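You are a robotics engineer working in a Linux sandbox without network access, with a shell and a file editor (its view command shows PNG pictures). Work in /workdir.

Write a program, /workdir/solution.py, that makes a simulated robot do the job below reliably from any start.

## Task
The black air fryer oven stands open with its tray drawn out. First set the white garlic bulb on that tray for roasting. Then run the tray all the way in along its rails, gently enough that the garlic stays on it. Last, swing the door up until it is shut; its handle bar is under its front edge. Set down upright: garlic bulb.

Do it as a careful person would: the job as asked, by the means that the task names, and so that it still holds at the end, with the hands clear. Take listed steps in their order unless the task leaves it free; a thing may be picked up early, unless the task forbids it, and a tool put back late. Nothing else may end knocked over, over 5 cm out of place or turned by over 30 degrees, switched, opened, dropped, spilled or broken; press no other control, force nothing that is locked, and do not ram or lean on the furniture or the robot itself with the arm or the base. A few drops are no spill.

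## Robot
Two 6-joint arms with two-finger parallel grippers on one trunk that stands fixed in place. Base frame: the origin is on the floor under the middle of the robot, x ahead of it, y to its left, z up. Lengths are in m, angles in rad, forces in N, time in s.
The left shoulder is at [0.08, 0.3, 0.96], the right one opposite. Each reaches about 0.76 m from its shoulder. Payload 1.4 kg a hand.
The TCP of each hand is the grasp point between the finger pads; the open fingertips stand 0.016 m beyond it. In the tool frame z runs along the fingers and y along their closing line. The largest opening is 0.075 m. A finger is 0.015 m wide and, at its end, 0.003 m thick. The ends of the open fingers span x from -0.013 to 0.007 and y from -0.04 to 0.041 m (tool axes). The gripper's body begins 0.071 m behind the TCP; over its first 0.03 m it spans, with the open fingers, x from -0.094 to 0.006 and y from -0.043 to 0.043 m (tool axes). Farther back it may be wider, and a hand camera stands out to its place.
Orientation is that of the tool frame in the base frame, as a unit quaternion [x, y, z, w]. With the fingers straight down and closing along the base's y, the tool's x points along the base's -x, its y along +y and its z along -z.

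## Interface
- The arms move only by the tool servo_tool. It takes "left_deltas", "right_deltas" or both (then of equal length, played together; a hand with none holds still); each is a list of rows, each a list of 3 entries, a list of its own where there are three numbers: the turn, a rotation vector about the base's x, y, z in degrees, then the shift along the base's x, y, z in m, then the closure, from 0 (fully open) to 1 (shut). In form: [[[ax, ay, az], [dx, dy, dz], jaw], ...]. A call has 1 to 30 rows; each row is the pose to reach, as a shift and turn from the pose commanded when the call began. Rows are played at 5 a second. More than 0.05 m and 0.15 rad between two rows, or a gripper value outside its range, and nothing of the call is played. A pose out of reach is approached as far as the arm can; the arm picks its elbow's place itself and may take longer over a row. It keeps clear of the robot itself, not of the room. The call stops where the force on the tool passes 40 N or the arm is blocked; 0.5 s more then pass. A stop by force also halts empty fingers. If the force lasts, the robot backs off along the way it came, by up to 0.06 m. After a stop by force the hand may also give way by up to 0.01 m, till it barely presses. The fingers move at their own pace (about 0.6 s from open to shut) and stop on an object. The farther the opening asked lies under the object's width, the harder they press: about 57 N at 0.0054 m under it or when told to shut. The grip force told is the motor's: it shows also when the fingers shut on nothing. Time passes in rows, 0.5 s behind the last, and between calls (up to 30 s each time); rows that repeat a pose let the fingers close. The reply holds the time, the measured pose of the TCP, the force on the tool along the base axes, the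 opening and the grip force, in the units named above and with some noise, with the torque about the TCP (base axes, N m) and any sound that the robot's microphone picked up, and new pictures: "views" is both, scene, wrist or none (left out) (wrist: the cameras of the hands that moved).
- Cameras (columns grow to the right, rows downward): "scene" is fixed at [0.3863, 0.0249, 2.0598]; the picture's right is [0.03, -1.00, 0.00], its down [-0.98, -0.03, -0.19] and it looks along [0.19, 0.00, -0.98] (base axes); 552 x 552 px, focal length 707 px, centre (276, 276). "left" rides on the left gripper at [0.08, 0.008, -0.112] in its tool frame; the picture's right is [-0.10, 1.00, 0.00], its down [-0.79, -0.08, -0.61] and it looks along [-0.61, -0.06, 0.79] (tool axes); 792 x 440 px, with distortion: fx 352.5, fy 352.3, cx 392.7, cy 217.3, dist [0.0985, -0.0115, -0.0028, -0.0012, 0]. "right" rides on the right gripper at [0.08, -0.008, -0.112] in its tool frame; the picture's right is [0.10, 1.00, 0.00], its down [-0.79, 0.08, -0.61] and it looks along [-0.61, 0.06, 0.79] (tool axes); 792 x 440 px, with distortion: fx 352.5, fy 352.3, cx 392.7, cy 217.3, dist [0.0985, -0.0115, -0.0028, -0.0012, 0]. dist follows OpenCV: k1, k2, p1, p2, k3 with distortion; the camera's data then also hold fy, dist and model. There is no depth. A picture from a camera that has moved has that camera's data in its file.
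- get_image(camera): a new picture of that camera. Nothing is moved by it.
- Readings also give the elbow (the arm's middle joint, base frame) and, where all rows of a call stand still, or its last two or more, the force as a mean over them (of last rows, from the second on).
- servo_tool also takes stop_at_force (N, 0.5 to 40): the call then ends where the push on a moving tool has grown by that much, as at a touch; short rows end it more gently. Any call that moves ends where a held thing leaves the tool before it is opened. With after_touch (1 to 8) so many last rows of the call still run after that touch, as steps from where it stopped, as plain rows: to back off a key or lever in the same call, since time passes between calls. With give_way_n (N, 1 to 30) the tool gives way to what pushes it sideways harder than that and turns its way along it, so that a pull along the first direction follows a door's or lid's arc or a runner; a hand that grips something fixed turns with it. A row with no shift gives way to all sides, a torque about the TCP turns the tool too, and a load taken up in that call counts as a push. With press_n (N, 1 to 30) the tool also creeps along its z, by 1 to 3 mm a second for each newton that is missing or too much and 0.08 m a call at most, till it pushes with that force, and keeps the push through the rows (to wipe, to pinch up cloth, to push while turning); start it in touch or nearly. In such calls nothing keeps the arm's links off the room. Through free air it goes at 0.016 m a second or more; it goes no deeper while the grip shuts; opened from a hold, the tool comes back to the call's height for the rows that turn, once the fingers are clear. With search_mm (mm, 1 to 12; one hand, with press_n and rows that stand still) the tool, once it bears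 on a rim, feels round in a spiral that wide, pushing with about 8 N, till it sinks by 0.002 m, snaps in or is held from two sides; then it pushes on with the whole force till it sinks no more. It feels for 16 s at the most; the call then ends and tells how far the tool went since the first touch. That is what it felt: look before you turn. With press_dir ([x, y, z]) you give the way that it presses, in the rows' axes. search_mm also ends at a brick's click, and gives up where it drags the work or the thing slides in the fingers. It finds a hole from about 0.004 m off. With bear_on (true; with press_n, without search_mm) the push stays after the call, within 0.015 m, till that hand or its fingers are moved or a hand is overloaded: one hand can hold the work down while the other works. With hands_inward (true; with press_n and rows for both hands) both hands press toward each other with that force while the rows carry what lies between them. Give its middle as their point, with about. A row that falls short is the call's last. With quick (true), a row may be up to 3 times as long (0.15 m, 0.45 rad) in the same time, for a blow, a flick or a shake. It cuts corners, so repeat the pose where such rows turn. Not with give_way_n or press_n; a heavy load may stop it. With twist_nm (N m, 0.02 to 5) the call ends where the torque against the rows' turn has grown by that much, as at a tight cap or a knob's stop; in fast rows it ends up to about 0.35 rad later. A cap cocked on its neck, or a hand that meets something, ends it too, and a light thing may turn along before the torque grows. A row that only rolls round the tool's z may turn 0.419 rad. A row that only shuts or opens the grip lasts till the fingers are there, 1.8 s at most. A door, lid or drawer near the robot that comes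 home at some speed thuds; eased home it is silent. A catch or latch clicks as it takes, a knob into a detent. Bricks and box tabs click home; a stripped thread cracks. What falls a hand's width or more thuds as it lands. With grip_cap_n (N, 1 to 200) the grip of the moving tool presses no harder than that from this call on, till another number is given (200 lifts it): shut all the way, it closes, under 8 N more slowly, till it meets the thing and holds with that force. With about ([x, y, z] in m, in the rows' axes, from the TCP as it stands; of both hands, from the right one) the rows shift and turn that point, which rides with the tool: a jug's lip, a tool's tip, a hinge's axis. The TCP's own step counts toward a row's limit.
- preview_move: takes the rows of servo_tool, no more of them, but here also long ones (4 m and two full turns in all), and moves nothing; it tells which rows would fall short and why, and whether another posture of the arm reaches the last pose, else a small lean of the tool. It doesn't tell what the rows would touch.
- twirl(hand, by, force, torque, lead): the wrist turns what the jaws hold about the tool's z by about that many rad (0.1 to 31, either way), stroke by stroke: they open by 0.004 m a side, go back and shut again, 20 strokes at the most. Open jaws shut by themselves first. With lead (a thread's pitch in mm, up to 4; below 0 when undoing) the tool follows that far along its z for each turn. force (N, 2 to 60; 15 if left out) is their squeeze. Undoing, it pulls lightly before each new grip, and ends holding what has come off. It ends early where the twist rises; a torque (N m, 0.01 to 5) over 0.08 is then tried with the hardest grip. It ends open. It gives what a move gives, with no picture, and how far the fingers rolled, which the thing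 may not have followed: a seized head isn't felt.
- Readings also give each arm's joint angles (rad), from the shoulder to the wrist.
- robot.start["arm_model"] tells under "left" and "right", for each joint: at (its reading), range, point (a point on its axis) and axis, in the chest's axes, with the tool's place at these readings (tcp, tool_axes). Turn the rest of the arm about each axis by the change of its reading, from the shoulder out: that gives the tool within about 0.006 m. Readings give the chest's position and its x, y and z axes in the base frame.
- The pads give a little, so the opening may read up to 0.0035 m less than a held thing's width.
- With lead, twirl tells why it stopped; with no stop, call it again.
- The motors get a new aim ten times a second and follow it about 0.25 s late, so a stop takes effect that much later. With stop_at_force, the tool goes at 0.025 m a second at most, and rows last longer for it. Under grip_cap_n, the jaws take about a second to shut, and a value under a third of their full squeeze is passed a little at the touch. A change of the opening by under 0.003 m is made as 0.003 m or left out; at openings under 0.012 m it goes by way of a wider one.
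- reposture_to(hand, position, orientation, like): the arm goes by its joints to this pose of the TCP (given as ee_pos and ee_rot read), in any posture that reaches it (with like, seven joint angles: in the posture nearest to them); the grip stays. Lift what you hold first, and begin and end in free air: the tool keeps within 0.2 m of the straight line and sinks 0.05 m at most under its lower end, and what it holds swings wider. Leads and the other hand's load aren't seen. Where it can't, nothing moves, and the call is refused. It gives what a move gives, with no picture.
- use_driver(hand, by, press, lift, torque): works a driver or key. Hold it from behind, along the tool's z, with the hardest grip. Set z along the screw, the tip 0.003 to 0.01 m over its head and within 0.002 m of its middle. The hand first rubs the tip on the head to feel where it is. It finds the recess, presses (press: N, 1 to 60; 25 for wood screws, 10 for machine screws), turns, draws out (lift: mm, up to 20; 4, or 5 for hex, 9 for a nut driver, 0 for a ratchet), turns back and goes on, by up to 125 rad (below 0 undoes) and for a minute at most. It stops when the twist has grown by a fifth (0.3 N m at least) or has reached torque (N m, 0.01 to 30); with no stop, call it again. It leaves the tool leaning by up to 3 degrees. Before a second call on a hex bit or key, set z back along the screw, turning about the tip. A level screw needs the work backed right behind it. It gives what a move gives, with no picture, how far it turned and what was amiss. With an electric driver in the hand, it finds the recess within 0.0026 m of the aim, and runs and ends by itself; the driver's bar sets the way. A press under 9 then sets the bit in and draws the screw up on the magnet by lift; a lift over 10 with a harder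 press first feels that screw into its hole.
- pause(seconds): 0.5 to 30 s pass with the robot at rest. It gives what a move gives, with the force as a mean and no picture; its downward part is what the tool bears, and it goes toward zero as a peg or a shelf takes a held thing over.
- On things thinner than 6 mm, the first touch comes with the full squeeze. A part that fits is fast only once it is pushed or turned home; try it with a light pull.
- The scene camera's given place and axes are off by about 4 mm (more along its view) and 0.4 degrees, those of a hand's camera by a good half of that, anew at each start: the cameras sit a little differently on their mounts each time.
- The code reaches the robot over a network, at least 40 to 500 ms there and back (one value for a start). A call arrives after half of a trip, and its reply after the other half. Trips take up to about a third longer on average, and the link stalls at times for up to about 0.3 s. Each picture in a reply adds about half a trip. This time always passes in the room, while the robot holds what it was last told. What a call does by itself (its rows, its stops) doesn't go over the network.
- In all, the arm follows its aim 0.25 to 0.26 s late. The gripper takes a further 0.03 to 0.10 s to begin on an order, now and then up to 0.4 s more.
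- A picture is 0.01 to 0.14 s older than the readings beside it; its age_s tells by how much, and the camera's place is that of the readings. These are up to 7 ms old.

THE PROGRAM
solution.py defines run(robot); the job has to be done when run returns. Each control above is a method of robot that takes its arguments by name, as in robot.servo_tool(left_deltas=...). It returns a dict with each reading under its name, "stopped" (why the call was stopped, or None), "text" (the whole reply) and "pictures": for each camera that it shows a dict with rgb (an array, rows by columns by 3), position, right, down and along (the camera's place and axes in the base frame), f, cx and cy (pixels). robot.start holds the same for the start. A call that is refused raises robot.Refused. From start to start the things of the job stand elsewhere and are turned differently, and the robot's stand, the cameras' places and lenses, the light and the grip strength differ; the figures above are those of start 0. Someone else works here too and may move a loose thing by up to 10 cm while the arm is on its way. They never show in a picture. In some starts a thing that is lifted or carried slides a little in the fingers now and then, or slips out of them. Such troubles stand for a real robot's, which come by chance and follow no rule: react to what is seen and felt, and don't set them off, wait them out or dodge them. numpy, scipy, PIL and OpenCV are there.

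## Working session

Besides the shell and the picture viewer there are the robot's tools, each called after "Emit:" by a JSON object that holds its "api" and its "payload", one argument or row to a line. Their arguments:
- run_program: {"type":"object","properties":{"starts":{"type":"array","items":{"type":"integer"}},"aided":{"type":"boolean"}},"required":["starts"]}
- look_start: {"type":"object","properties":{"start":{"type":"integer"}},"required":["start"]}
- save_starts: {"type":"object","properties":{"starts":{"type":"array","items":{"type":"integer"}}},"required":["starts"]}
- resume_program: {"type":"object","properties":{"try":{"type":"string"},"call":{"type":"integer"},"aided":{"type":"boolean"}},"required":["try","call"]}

Start 0 reads:
time: 0.0
left_ee_pos: [0.3073, 0.3027, 0.8848]
left_ee_rot: [-0.001, 1.0, 0.004, 0.004]
left_wrist_force: [0.1, 0.7, -0.1]
left_moment: [0.04, -0.03, -0.02]
left_gripper_width: 0.0749
left_grip_force: 0.0
left_joint angles: [-0.005, 0.136, 0.0, 2.065, 0.932, 1.58, -0.003]
left_elbow: [0.1159, 0.3, 1.222]
right_ee_pos: [0.3966, -0.2996, 0.8846]
right_ee_rot: [-0.005, 1.0, -0.003, -0.001]
right_wrist_force: [-0.7, 0.0, -1.3]
right_moment: [0.0, -0.01, -0.01]
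right_gripper_width: 0.0749
right_grip_force: 0.1
right_joint angles: [0.005, 0.466, 0.0, 1.63, 1.047, 1.578, -0.003]
right_elbow: [0.1989, -0.2991, 1.1959]
chest position: [-0.0001, -0.0001, 0.9599]
chest axes: [[1.0, 0.0, 0.0], [0.0, 1.0, 0.0], [0.0, 0.0, 1.0]]
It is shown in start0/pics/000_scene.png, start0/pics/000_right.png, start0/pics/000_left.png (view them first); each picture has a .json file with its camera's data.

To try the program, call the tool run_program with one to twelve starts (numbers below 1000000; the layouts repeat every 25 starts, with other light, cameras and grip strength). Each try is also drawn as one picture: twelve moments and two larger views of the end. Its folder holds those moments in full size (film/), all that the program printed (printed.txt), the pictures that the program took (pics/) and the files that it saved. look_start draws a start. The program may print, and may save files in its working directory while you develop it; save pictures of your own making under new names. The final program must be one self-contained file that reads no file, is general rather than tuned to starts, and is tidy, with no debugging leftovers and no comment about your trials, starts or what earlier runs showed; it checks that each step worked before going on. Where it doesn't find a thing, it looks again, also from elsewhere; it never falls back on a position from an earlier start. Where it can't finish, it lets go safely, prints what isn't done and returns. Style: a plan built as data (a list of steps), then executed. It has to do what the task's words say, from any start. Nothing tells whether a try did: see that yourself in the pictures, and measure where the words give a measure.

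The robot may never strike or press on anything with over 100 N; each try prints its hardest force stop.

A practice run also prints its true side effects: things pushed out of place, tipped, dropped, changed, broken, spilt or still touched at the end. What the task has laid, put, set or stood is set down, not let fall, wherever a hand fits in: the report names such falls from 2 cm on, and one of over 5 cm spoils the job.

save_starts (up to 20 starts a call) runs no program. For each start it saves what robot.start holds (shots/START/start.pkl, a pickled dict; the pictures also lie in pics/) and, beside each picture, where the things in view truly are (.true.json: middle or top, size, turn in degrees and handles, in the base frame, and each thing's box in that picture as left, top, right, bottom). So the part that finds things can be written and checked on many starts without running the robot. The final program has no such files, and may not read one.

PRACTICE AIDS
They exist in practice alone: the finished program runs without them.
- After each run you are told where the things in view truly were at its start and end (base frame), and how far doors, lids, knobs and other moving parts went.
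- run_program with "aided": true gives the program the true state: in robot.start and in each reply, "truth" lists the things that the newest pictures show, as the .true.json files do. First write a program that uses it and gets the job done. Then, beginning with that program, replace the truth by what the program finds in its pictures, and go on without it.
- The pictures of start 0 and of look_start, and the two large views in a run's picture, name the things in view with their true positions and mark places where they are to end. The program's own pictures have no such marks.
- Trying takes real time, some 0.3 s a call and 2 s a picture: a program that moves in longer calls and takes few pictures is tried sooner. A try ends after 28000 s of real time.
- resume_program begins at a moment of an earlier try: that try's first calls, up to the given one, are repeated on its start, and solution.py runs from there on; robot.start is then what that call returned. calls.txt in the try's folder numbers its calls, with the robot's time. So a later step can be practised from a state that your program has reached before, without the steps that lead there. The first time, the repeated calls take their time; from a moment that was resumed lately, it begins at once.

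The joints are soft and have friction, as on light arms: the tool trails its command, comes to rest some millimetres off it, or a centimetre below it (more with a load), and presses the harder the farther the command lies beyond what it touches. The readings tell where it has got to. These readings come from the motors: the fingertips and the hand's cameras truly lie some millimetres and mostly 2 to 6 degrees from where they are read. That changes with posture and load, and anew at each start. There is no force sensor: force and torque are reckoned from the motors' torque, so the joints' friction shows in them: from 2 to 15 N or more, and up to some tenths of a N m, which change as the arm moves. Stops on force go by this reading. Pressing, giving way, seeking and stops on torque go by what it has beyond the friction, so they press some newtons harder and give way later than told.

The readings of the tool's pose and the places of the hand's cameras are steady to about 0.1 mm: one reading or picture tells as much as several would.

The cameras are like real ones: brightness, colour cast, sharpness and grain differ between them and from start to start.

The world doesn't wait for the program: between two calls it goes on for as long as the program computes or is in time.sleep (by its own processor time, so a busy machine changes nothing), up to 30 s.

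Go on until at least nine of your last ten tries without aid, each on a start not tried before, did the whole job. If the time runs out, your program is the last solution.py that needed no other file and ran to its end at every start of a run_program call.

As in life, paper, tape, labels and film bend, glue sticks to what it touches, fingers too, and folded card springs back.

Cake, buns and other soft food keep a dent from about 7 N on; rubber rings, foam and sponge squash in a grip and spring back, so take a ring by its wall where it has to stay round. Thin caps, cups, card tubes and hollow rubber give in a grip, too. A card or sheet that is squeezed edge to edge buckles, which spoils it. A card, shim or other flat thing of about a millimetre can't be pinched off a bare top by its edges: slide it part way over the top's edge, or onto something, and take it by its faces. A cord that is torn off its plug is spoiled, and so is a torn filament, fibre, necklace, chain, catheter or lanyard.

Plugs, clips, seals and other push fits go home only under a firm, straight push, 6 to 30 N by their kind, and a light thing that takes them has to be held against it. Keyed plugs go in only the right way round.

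```bash
cd /workdir; ls -laR . | head -50; cat start0/pics/*.json; nproc; python3 -V; pip list 2>/dev/null
```

```text
.:
total 16
drwxr-xr-x  4 agent agent 4096 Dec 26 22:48 .
drwxr-xr-x 22 root  root  4096 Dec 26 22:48 ..
drwxr-xr-x  2 agent agent 4096 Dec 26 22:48 pics
drwxr-xr-x  3 agent agent 4096 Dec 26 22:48 start0

./pics:
total 8
drwxr-xr-x 2 agent agent 4096 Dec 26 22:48 .
drwxr-xr-x 4 agent agent 4096 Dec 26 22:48 ..

./start0:
total 12
drwxr-xr-x 3 agent agent 4096 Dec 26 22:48 .
drwxr-xr-x 4 agent agent 4096 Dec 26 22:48 ..
drwxr-xr-x 2 agent agent 4096 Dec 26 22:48 pics

./start0/pics:
total 1444
drwxr-xr-x 2 agent agent   4096 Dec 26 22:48 .
drwxr-xr-x 3 agent agent   4096 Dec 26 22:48 ..
-rw-r--r-- 1 agent agent    278 Jan  1  1970 000_left.json
-rw-r--r-- 1 agent agent 457621 Jan  1  1970 000_left.png
-rw-r--r-- 1 agent agent    280 Jan  1  1970 000_right.json
-rw-r--r-- 1 agent agent 462463 Jan  1  1970 000_right.png
-rw-r--r-- 1 agent agent    197 Jan  1  1970 000_scene.json
-rw-r--r-- 1 agent agent 536478 Jan  1  1970 000_scene.png
{"position": [0.2273, 0.3094, 0.9966], "right": [0.0963, 0.9953, 0.0089], "down": [0.7827, -0.0812, 0.6172], "along": [0.615, -0.0525, -0.7868], "f": 352.5, "cx": 392.7, "cy": 217.3, "fy": 352.3, "dist": [0.0985, -0.0115, -0.0028, -0.0012, 0], "model": "radial", "age_s": 0.082}{"position": [0.3163, -0.3088, 0.9961], "right": [-0.1065, 0.9943, -0.0058], "down": [0.7874, 0.0879, 0.6102], "along": [0.6072, 0.0604, -0.7922], "f": 352.5, "cx": 392.7, "cy": 217.3, "fy": 352.3, "dist": [0.0985, -0.0115, -0.0028, -0.0012, 0], "model": "radial", "age_s": 0.089}{"position": [0.3863, 0.0249, 2.0598], "right": [0.0255, -0.9997, 0.0], "down": [-0.9809, -0.025, -0.1928], "along": [0.1927, 0.0049, -0.9812], "f": 706.9, "cx": 276.0, "cy":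 276.0, "age_s": 0.066}2
Python 3.13.15
```

View /workdir/start0/pics/000_scene.png

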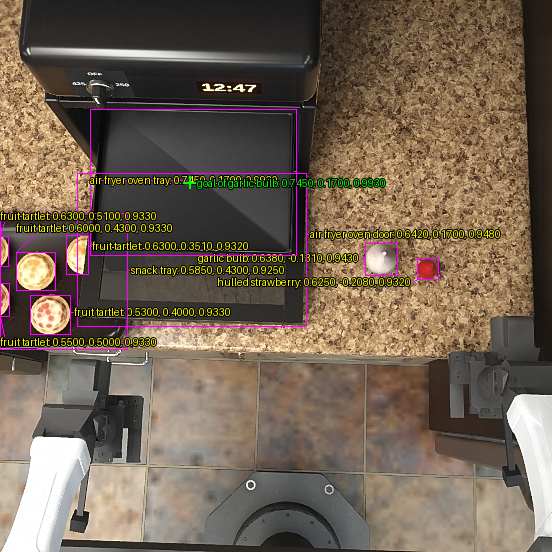

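View /workdir/start0/pics/000_right.png

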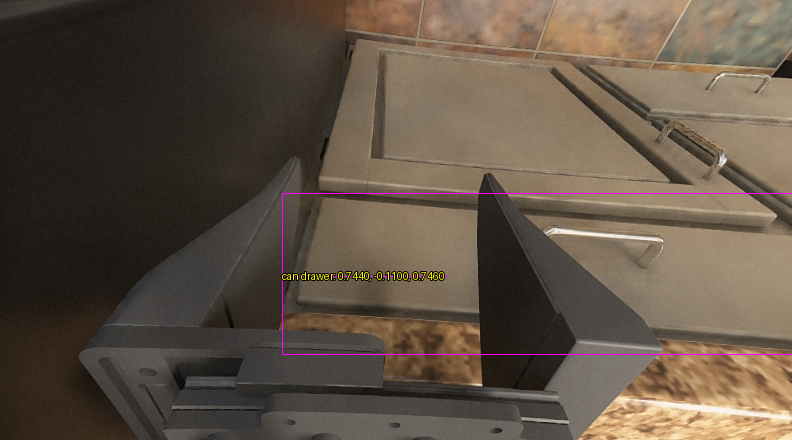

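View /workdir/start0/pics/000_left.png

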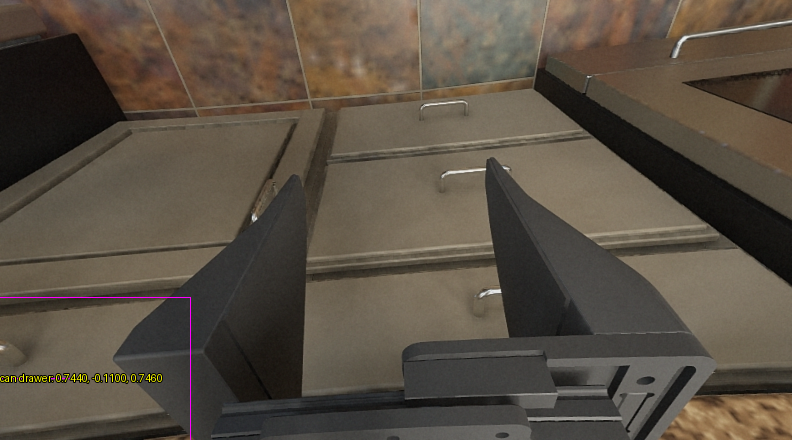

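Emit:
{"api": "save_starts", "payload": {
  "starts": [0,1,2,3,4,5,6,7,8,9,10,11,12,13,14,15,16,17,18,19]
}}

```text
shots/0: start.pkl, pics/000_scene.true.json, pics/000_right.true.json, pics/000_left.true.json
shots/1: start.pkl, pics/000_scene.true.json, pics/000_right.true.json, pics/000_left.true.json
shots/2: start.pkl, pics/000_scene.true.json, pics/000_right.true.json, pics/000_left.true.json
shots/3: start.pkl, pics/000_scene.true.json, pics/000_right.true.json, pics/000_left.true.json
shots/4: start.pkl, pics/000_scene.true.json, pics/000_right.true.json, pics/000_left.true.json
shots/5: start.pkl, pics/000_scene.true.json, pics/000_right.true.json, pics/000_left.true.json
shots/6: start.pkl, pics/000_scene.true.json, pics/000_right.true.json, pics/000_left.true.json
shots/7: start.pkl, pics/000_scene.true.json, pics/000_right.true.json, pics/000_left.true.json
shots/8: start.pkl, pics/000_scene.true.json, pics/000_right.true.json, pics/000_left.true.json
shots/9: start.pkl, pics/000_scene.true.json, pics/000_right.true.json, pics/000_left.true.json
shots/10: start.pkl, pics/000_scene.true.json, pics/000_right.true.json, pics/000_left.true.json
shots/11: start.pkl, pics/000_scene.true.json, pics/000_right.true.json, pics/000_left.true.json
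shots/12: start.pkl, pics/000_scene.true.json, pics/000_right.true.json, pics/000_left.true.json
shots/13: start.pkl, pics/000_scene.true.json, pics/000_right.true.json, pics/000_left.true.json
shots/14: start.pkl, pics/000_scene.true.json, pics/000_right.true.json, pics/000_left.true.json
shots/15: start.pkl, pics/000_scene.true.json, pics/000_right.true.json, pics/000_left.true.json
shots/16: start.pkl, pics/000_scene.true.json, pics/000_right.true.json, pics/000_left.true.json
shots/17: start.pkl, pics/000_scene.true.json, pics/000_right.true.json, pics/000_left.true.json
shots/18: start.pkl, pics/000_scene.true.json, pics/000_right.true.json, pics/000_left.true.json
shots/19: start.pkl, pics/000_scene.true.json, pics/000_right.true.json, pics/000_left.true.json
```

Emit:
{"api": "look_start", "payload": {
  "start": 1
}}

```text
time: 0.0
left_ee_pos: [0.3066, 0.3014, 0.8876]
left_ee_rot: [-0.001, 1.0, 0.001, 0.003]
left_wrist_force: [-0.6, 0.7, 1.0]
left_moment: [0.0, 0.01, 0.02]
left_gripper_width: 0.075
left_grip_force: 0.0
left_joint angles: [-0.005, 0.134, 0.0, 2.058, 0.946, 1.573, -0.003]
left_elbow: [0.1151, 0.2999, 1.2219]
right_ee_pos: [0.3956, -0.2983, 0.8858]
right_ee_rot: [-0.004, 1.0, 0.004, -0.004]
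right_wrist_force: [0.1, -0.3, 0.6]
right_moment: [0.05, -0.05, 0.01]
right_gripper_width: 0.075
right_grip_force: 0.0
right_joint angles: [0.002, 0.468, 0.0, 1.623, 1.058, 1.562, -0.005]
right_elbow: [0.1989, -0.2999, 1.196]
chest position: [0.0001, 0.0002, 0.96]
chest axes: [[1.0, 0.0, 0.0], [0.0, 1.0, 0.0], [0.0, 0.0, 1.0]]
pictures: runs/002_start1/pics/000_scene.png, runs/002_start1/pics/000_right.png, runs/002_start1/pics/000_left.png
```

Emit:
{"api": "save_starts", "payload": {
  "starts": [20,21,22,23,24,25,26,27,28,29,30,31,32,33,34,35,36,37,38,39]
}}

```text
shots/20: start.pkl, pics/000_scene.true.json, pics/000_right.true.json, pics/000_left.true.json
shots/21: start.pkl, pics/000_scene.true.json, pics/000_right.true.json, pics/000_left.true.json
shots/22: start.pkl, pics/000_scene.true.json, pics/000_right.true.json, pics/000_left.true.json
shots/23: start.pkl, pics/000_scene.true.json, pics/000_right.true.json, pics/000_left.true.json
shots/24: start.pkl, pics/000_scene.true.json, pics/000_right.true.json, pics/000_left.true.json
shots/25: start.pkl, pics/000_scene.true.json, pics/000_right.true.json, pics/000_left.true.json
shots/26: start.pkl, pics/000_scene.true.json, pics/000_right.true.json, pics/000_left.true.json
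shots/27: start.pkl, pics/000_scene.true.json, pics/000_right.true.json, pics/000_left.true.json
shots/28: start.pkl, pics/000_scene.true.json, pics/000_right.true.json, pics/000_left.true.json
shots/29: start.pkl, pics/000_scene.true.json, pics/000_right.true.json, pics/000_left.true.json
shots/30: start.pkl, pics/000_scene.true.json, pics/000_right.true.json, pics/000_left.true.json
shots/31: start.pkl, pics/000_scene.true.json, pics/000_right.true.json, pics/000_left.true.json
shots/32: start.pkl, pics/000_scene.true.json, pics/000_right.true.json, pics/000_left.true.json
shots/33: start.pkl, pics/000_scene.true.json, pics/000_right.true.json, pics/000_left.true.json
shots/34: start.pkl, pics/000_scene.true.json, pics/000_right.true.json, pics/000_left.true.json
shots/35: start.pkl, pics/000_scene.true.json, pics/000_right.true.json, pics/000_left.true.json
shots/36: start.pkl, pics/000_scene.true.json, pics/000_right.true.json, pics/000_left.true.json
shots/37: start.pkl, pics/000_scene.true.json, pics/000_right.true.json, pics/000_left.true.json
shots/38: start.pkl, pics/000_scene.true.json, pics/000_right.true.json, pics/000_left.true.json
shots/39: start.pkl, pics/000_scene.true.json, pics/000_right.true.json, pics/000_left.true.json
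```

```bash
cd /workdir; cat shots/0/pics/000_scene.true.json; echo; cat shots/1/pics/000_scene.true.json; echo; ls shots/0/pics; python3 -c "
import pickle
d=pickle.load(open('shots/0/start.pkl','rb'))
for k,v in d.items():
    if k=='pictures':
        for c,p in v.items(): print(c,{a:(b if a!='rgb' else b.shape) for a,b in p.items()})
    else: print(k,repr(v))
"
```

```text
{"time_s": 0.0, "things": [{"name": "garlic bulb", "centre": [0.638, -0.131, 0.943], "size": [0.052, 0.045, 0.057], "yaw": 160.0, "tilt": 0, "foot_top_z": [0.914, 0.971], "box": [365, 243, 397, 275]}, {"name": "air fryer oven tray", "top": [0.745, 0.17, 0.993], "size": [0.28, 0.2], "yaw": -90.0}, {"name": "air fryer oven tray", "centre": [0.745, 0.17, 0.993], "handles": [[0.625, 0.17, 1.005]], "moves": "slides", "axis": [-1.0, 0.0, 0.0], "now": 0.17, "shut_open": [0.0, 0.17], "box": [90, 109, 296, 255]}, {"name": "air fryer oven door", "centre": [0.642, 0.17, 0.948], "handles": [[0.533, 0.17, 0.925]], "moves": "turns", "axis": [0.0, -1.0, 0.0], "pivot": [0.773, 0.17, 0.934], "now": 81.8, "shut_open": [0.0, 88.0], "box": [77, 173, 306, 326]}, {"name": "fruit tartlet", "centre": [0.53, 0.4, 0.933], "corners": [[0.522, 0.37, 0.936], [0.56, 0.392, 0.936], [0.538, 0.43, 0.936], [0.5, 0.408, 0.936]], "top_z": 0.952, "box": [30, 295, 70, 334]}, {"name": "hulled strawberry", "centre": [0.625, -0.208, 0.932], "size": [0.034, 0.034, 0.036], "yaw": -180.0, "tilt": 0, "foot_top_z": [0.914, 0.95], "box": [417, 258, 438, 279]}, {"name": "snack tray", "centre": [0.585, 0.43, 0.925], "size": [0.22, 0.3, 0.022], "yaw": -176.0, "tilt": 0, "foot_top_z": [0.914, 0.936], "box": [0, 213, 127, 349]}, {"name": "fruit tartlet", "centre": [0.55, 0.5, 0.933], "corners": [[0.547, 0.469, 0.936], [0.581, 0.497, 0.936], [0.553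, 0.531, 0.936], [0.519, 0.503, 0.936]], "top_z": 0.952, "box": [0, 283, 9, 316]}, {"name": "fruit tartlet", "centre": [0.6, 0.43, 0.933], "corners": [[0.618, 0.405, 0.936], [0.625, 0.448, 0.936], [0.582, 0.455, 0.936], [0.575, 0.412, 0.936]], "top_z": 0.952, "box": [16, 252, 55, 290]}, {"name": "fruit tartlet", "centre": [0.63, 0.351, 0.932], "corners": [[0.643, 0.323, 0.936], [0.658, 0.364, 0.935], [0.616, 0.379, 0.935], [0.601, 0.338, 0.936]], "top_z": 0.95, "box": [66, 235, 88, 274]}, {"name": "fruit tartlet", "centre": [0.63, 0.51, 0.933], "corners": [[0.608, 0.488, 0.936], [0.652, 0.488, 0.936], [0.652, 0.532, 0.936], [0.608, 0.532, 0.936]], "top_z": 0.952, "box": [0, 236, 8, 266]}, {"name": "can drawer", "centre": [0.744, -0.11, 0.746], "handles": [[0.498, -0.11, 0.768]], "moves": "slides", "axis": [-1.0, 0.0, 0.0], "now": 0.0, "shut_open": [0.0, 0.432]}]}
{"time_s": 0.0, "things": [{"name": "garlic bulb", "centre": [0.649, -0.245, 0.943], "size": [0.052, 0.045, 0.057], "yaw": 6.0, "tilt": 0, "foot_top_z": [0.914, 0.971], "box": [356, 197, 381, 222]}, {"name": "air fryer oven tray", "top": [0.745, 0.17, 0.993], "size": [0.28, 0.2], "yaw": -90.0}, {"name": "air fryer oven tray", "centre": [0.745, 0.17, 0.993], "handles": [[0.625, 0.17, 1.005]], "moves": "slides", "axis": [-1.0, 0.0, 0.0], "now": 0.17, "shut_open": [0.0, 0.17], "box": [60, 147, 252, 310]}, {"name": "air fryer oven door", "centre": [0.642, 0.17, 0.948], "handles": [[0.533, 0.17, 0.925]], "moves": "turns", "axis": [0.0, -1.0, 0.0], "pivot": [0.773, 0.17, 0.934], "now": 81.8, "shut_open": [0.0, 88.0], "box": [71, 195, 283, 371]}, {"name": "hulled strawberry", "centre": [0.552, -0.28, 0.932], "size": [0.034, 0.034, 0.036], "yaw": -180.0, "tilt": 0, "foot_top_z": [0.914, 0.95], "box": [395, 237, 412, 255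]}, {"name": "fruit tartlet", "centre": [0.53, 0.4, 0.933], "corners": [[0.522, 0.37, 0.936], [0.56, 0.392, 0.936], [0.538, 0.43, 0.936], [0.5, 0.408, 0.936]], "top_z": 0.952, "box": [65, 363, 99, 397]}, {"name": "snack tray", "centre": [0.585, 0.43, 0.925], "size": [0.22, 0.3, 0.022], "yaw": -176.0, "tilt": 0, "foot_top_z": [0.914, 0.936], "box": [0, 290, 149, 442]}, {"name": "fruit tartlet", "centre": [0.55, 0.5, 0.933], "corners": [[0.547, 0.469, 0.936], [0.581, 0.497, 0.936], [0.553, 0.531, 0.936], [0.519, 0.503, 0.936]], "top_z": 0.952, "box": [10, 373, 45, 407]}, {"name": "fruit tartlet", "centre": [0.6, 0.43, 0.933], "corners": [[0.618, 0.405, 0.936], [0.625, 0.448, 0.936], [0.582, 0.455, 0.936], [0.575, 0.412, 0.936]], "top_z": 0.952, "box": [39, 336, 73, 369]}, {"name": "fruit tartlet", "centre": [0.63, 0.351, 0.932], "corners": [[0.643, 0.323, 0.936], [0.658, 0.364, 0.935], [0.616, 0.379, 0.935], [0.601, 0.338, 0.936]], "top_z": 0.95, "box": [74, 308, 97, 339]}, {"name": "fruit tartlet", "centre": [0.63, 0.51, 0.933], "corners": [[0.608, 0.488, 0.936], [0.652, 0.488, 0.936], [0.652, 0.532, 0.936], [0.608, 0.532, 0.936]], "top_z": 0.952, "box": [0, 337, 28, 370]}, {"name": "can drawer", "centre": [0.744, -0.11, 0.746], "handles": [[0.498, -0.11, 0.768]], "moves": "slides", "axis": [-1.0, 0.0, 0.0], "now": 0.0, "shut_open": [0.0, 0.432], "box": [306, 308, 353, 330]}]}
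000_left.json
000_left.png
000_left.true.json
000_right.json
000_right.png
000_right.true.json
000_scene.json
000_scene.png
000_scene.true.json
stopped None
text 'time: 0.0\nleft_ee_pos: [0.3073, 0.3027, 0.8848]\nleft_ee_rot: [-0.001, 1.0, 0.004, 0.004]\nleft_wrist_force: [0.1, 0.7, -0.1]\nleft_moment: [0.04, -0.03, -0.02]\nleft_gripper_width: 0.0749\nleft_grip_force: 0.0\nleft_joint angles: [-0.005, 0.136, 0.0, 2.065, 0.932, 1.58, -0.003]\nleft_elbow: [0.1159, 0.3, 1.222]\nright_ee_pos: [0.3966, -0.2996, 0.8846]\nright_ee_rot: [-0.005, 1.0, -0.003, -0.001]\nright_wrist_force: [-0.7, 0.0, -1.3]\nright_moment: [0.0, -0.01, -0.01]\nright_gripper_width: 0.0749\nright_grip_force: 0.1\nright_joint angles: [0.005, 0.466, 0.0, 1.63, 1.047, 1.578, -0.003]\nright_elbow: [0.1989, -0.2991, 1.1959]\nchest position: [-0.0001, -0.0001, 0.9599]\nchest axes: [[1.0, 0.0, 0.0], [0.0, 1.0, 0.0], [0.0, 0.0, 1.0]]'
time 0.0
left_ee_pos [0.3073, 0.3027, 0.8848]
left_ee_rot [-0.001, 1.0, 0.004, 0.004]
left_wrist_force [0.1, 0.7, -0.1]
left_moment [0.04, -0.03, -0.02]
left_gripper_width 0.0749
left_grip_force 0.0
left_joint angles [-0.005, 0.136, 0.0, 2.065, 0.932, 1.58, -0.003]
left_elbow [0.1159, 0.3, 1.222]
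right_ee_pos [0.3966, -0.2996, 0.8846]
right_ee_rot [-0.005, 1.0, -0.003, -0.001]
right_wrist_force [-0.7, 0.0, -1.3]
right_moment [0.0, -0.01, -0.01]
right_gripper_width 0.0749
right_grip_force 0.1
right_joint angles [0.005, 0.466, 0.0, 1.63, 1.047, 1.578, -0.003]
right_elbow [0.1989, -0.2991, 1.1959]
chest position [-0.0001, -0.0001, 0.9599]
chest axes [[1.0, 0.0, 0.0], [0.0, 1.0, 0.0], [0.0, 0.0, 1.0]]
scene {'position': array([0.3863, 0.0249, 2.0598]), 'right': array([ 0.0255, -0.9997,  0.    ]), 'down': array([-0.9809, -0.025 , -0.1928]), 'along': array([ 0.1927,  0.0049, -0.9812]), 'f': 706.9, 'cx': 276.0, 'cy': 276.0, 'age_s': 0.066, 'rgb': (552, 552, 3)}
right {'position': array([ 0.3163, -0.3088,  0.9961]), 'right': array([-0.1065,  0.9943, -0.0058]), 'down': array([0.7874, 0.0879, 0.6102]), 'along': array([ 0.6072,  0.0604, -0.7922]), 'f': 352.5, 'cx': 392.7, 'cy': 217.3, 'fy': 352.3, 'dist': array([ 0.0985, -0.0115, -0.0028, -0.0012,  0.    ]), 'model': 'radial', 'age_s': 0.089, 'rgb': (440, 792, 3)}
left {'position': array([0.2273, 0.3094, 0.9966]), 'right': array([0.0963, 0.9953, 0.0089]), 'down': array([ 0.7827, -0.0812,  0.6172]), 'along': array([ 0.615 , -0.0525, -0.7868]), 'f': 352.5, 'cx': 392.7, 'cy': 217.3, 'fy': 352.3, 'dist': array([ 0.0985, -0.0115, -0.0028, -0.0012,  0.    ]), 'model': 'radial', 'age_s': 0.082, 'rgb': (440, 792, 3)}
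arm_model {'left': {'at': [-0.00489, 0.13683, 0.0, 2.06403, 0.9327, 1.57865, -0.00367], 'range': [[-2.58309, 3.01942], [-1.53589, 2.05949], [0.0, 0.0], [0.03491, 3.05433], [-1.53589, 1.53589], [0.03491, 3.10669], [-2.05949, 2.05949]], 'point': [[0.06, 0.3, -0.0409], [0.08, 0.3001, 0.0], [0.08, 0.3001, 0.0], [0.116, 0.3003, 0.2615], [0.3493, 0.3014, 0.1657], [0.3894, 0.3016, 0.092], [0.3502, 0.3017, 0.0564]], 'axis': [[0.0, 0.0, -1.0], [-0.0049, 1.0, 0.0], [0.0, 0.0, 0.0], [-0.0049, 1.0, 0.0], [-0.0049, 1.0, 0.0], [1.0, 0.0049, 0.008], [-0.008, -0.0079, 0.9999]], 'slides': [False, False, False, False, False, False, False], 'tcp': [0.3073, 0.3027, -0.075], 'tool_axes': [[-1.0, -0.0012, -0.008], [-0.0013, 1.0, 0.0079], [0.008, 0.0079, -0.9999]]}, 'right': {'at': [0.00506, 0.46618, 0.0, 1.62996, 1.0465, 1.57743, -0.00436], 'range': [[-2.58309, 3.01942], [-1.53589, 2.05949], [0.0, 0.0], [0.03491, 3.05433], [-1.53589, 1.53589], [0.03491, 3.10669], [-2.05949, 2.05949]], 'point': [[0.06, -0.3, -0.0409], [0.08, -0.2999, 0.0], [0.08, -0.2999, 0.0], [0.1986, -0.2993, 0.2358], [0.4407, -0.2981, 0.1649], [0.4801, -0.2979, 0.0908], [0.4406, -0.2983, 0.0556]], 'axis': [[0.0, 0.0, 1.0], [-0.005, 1.0, 0.0], [0.0, 0.0, 0.0], [-0.005, 1.0, 0.0], [-0.005, 1.0, 0.0], [-1.0, -0.005, 0.0011], [-0.001, -0.0066, -1.0]], 'slides': [False, False, False, False, False, False, False], 'tcp': [0.3965, -0.2996, -0.0754], 'tool_axes': [[-1.0, -0.0093, 0.0011], [-0.0093, 0.9999, -0.0066], [-0.001, -0.0066, -1.0]]}}
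```

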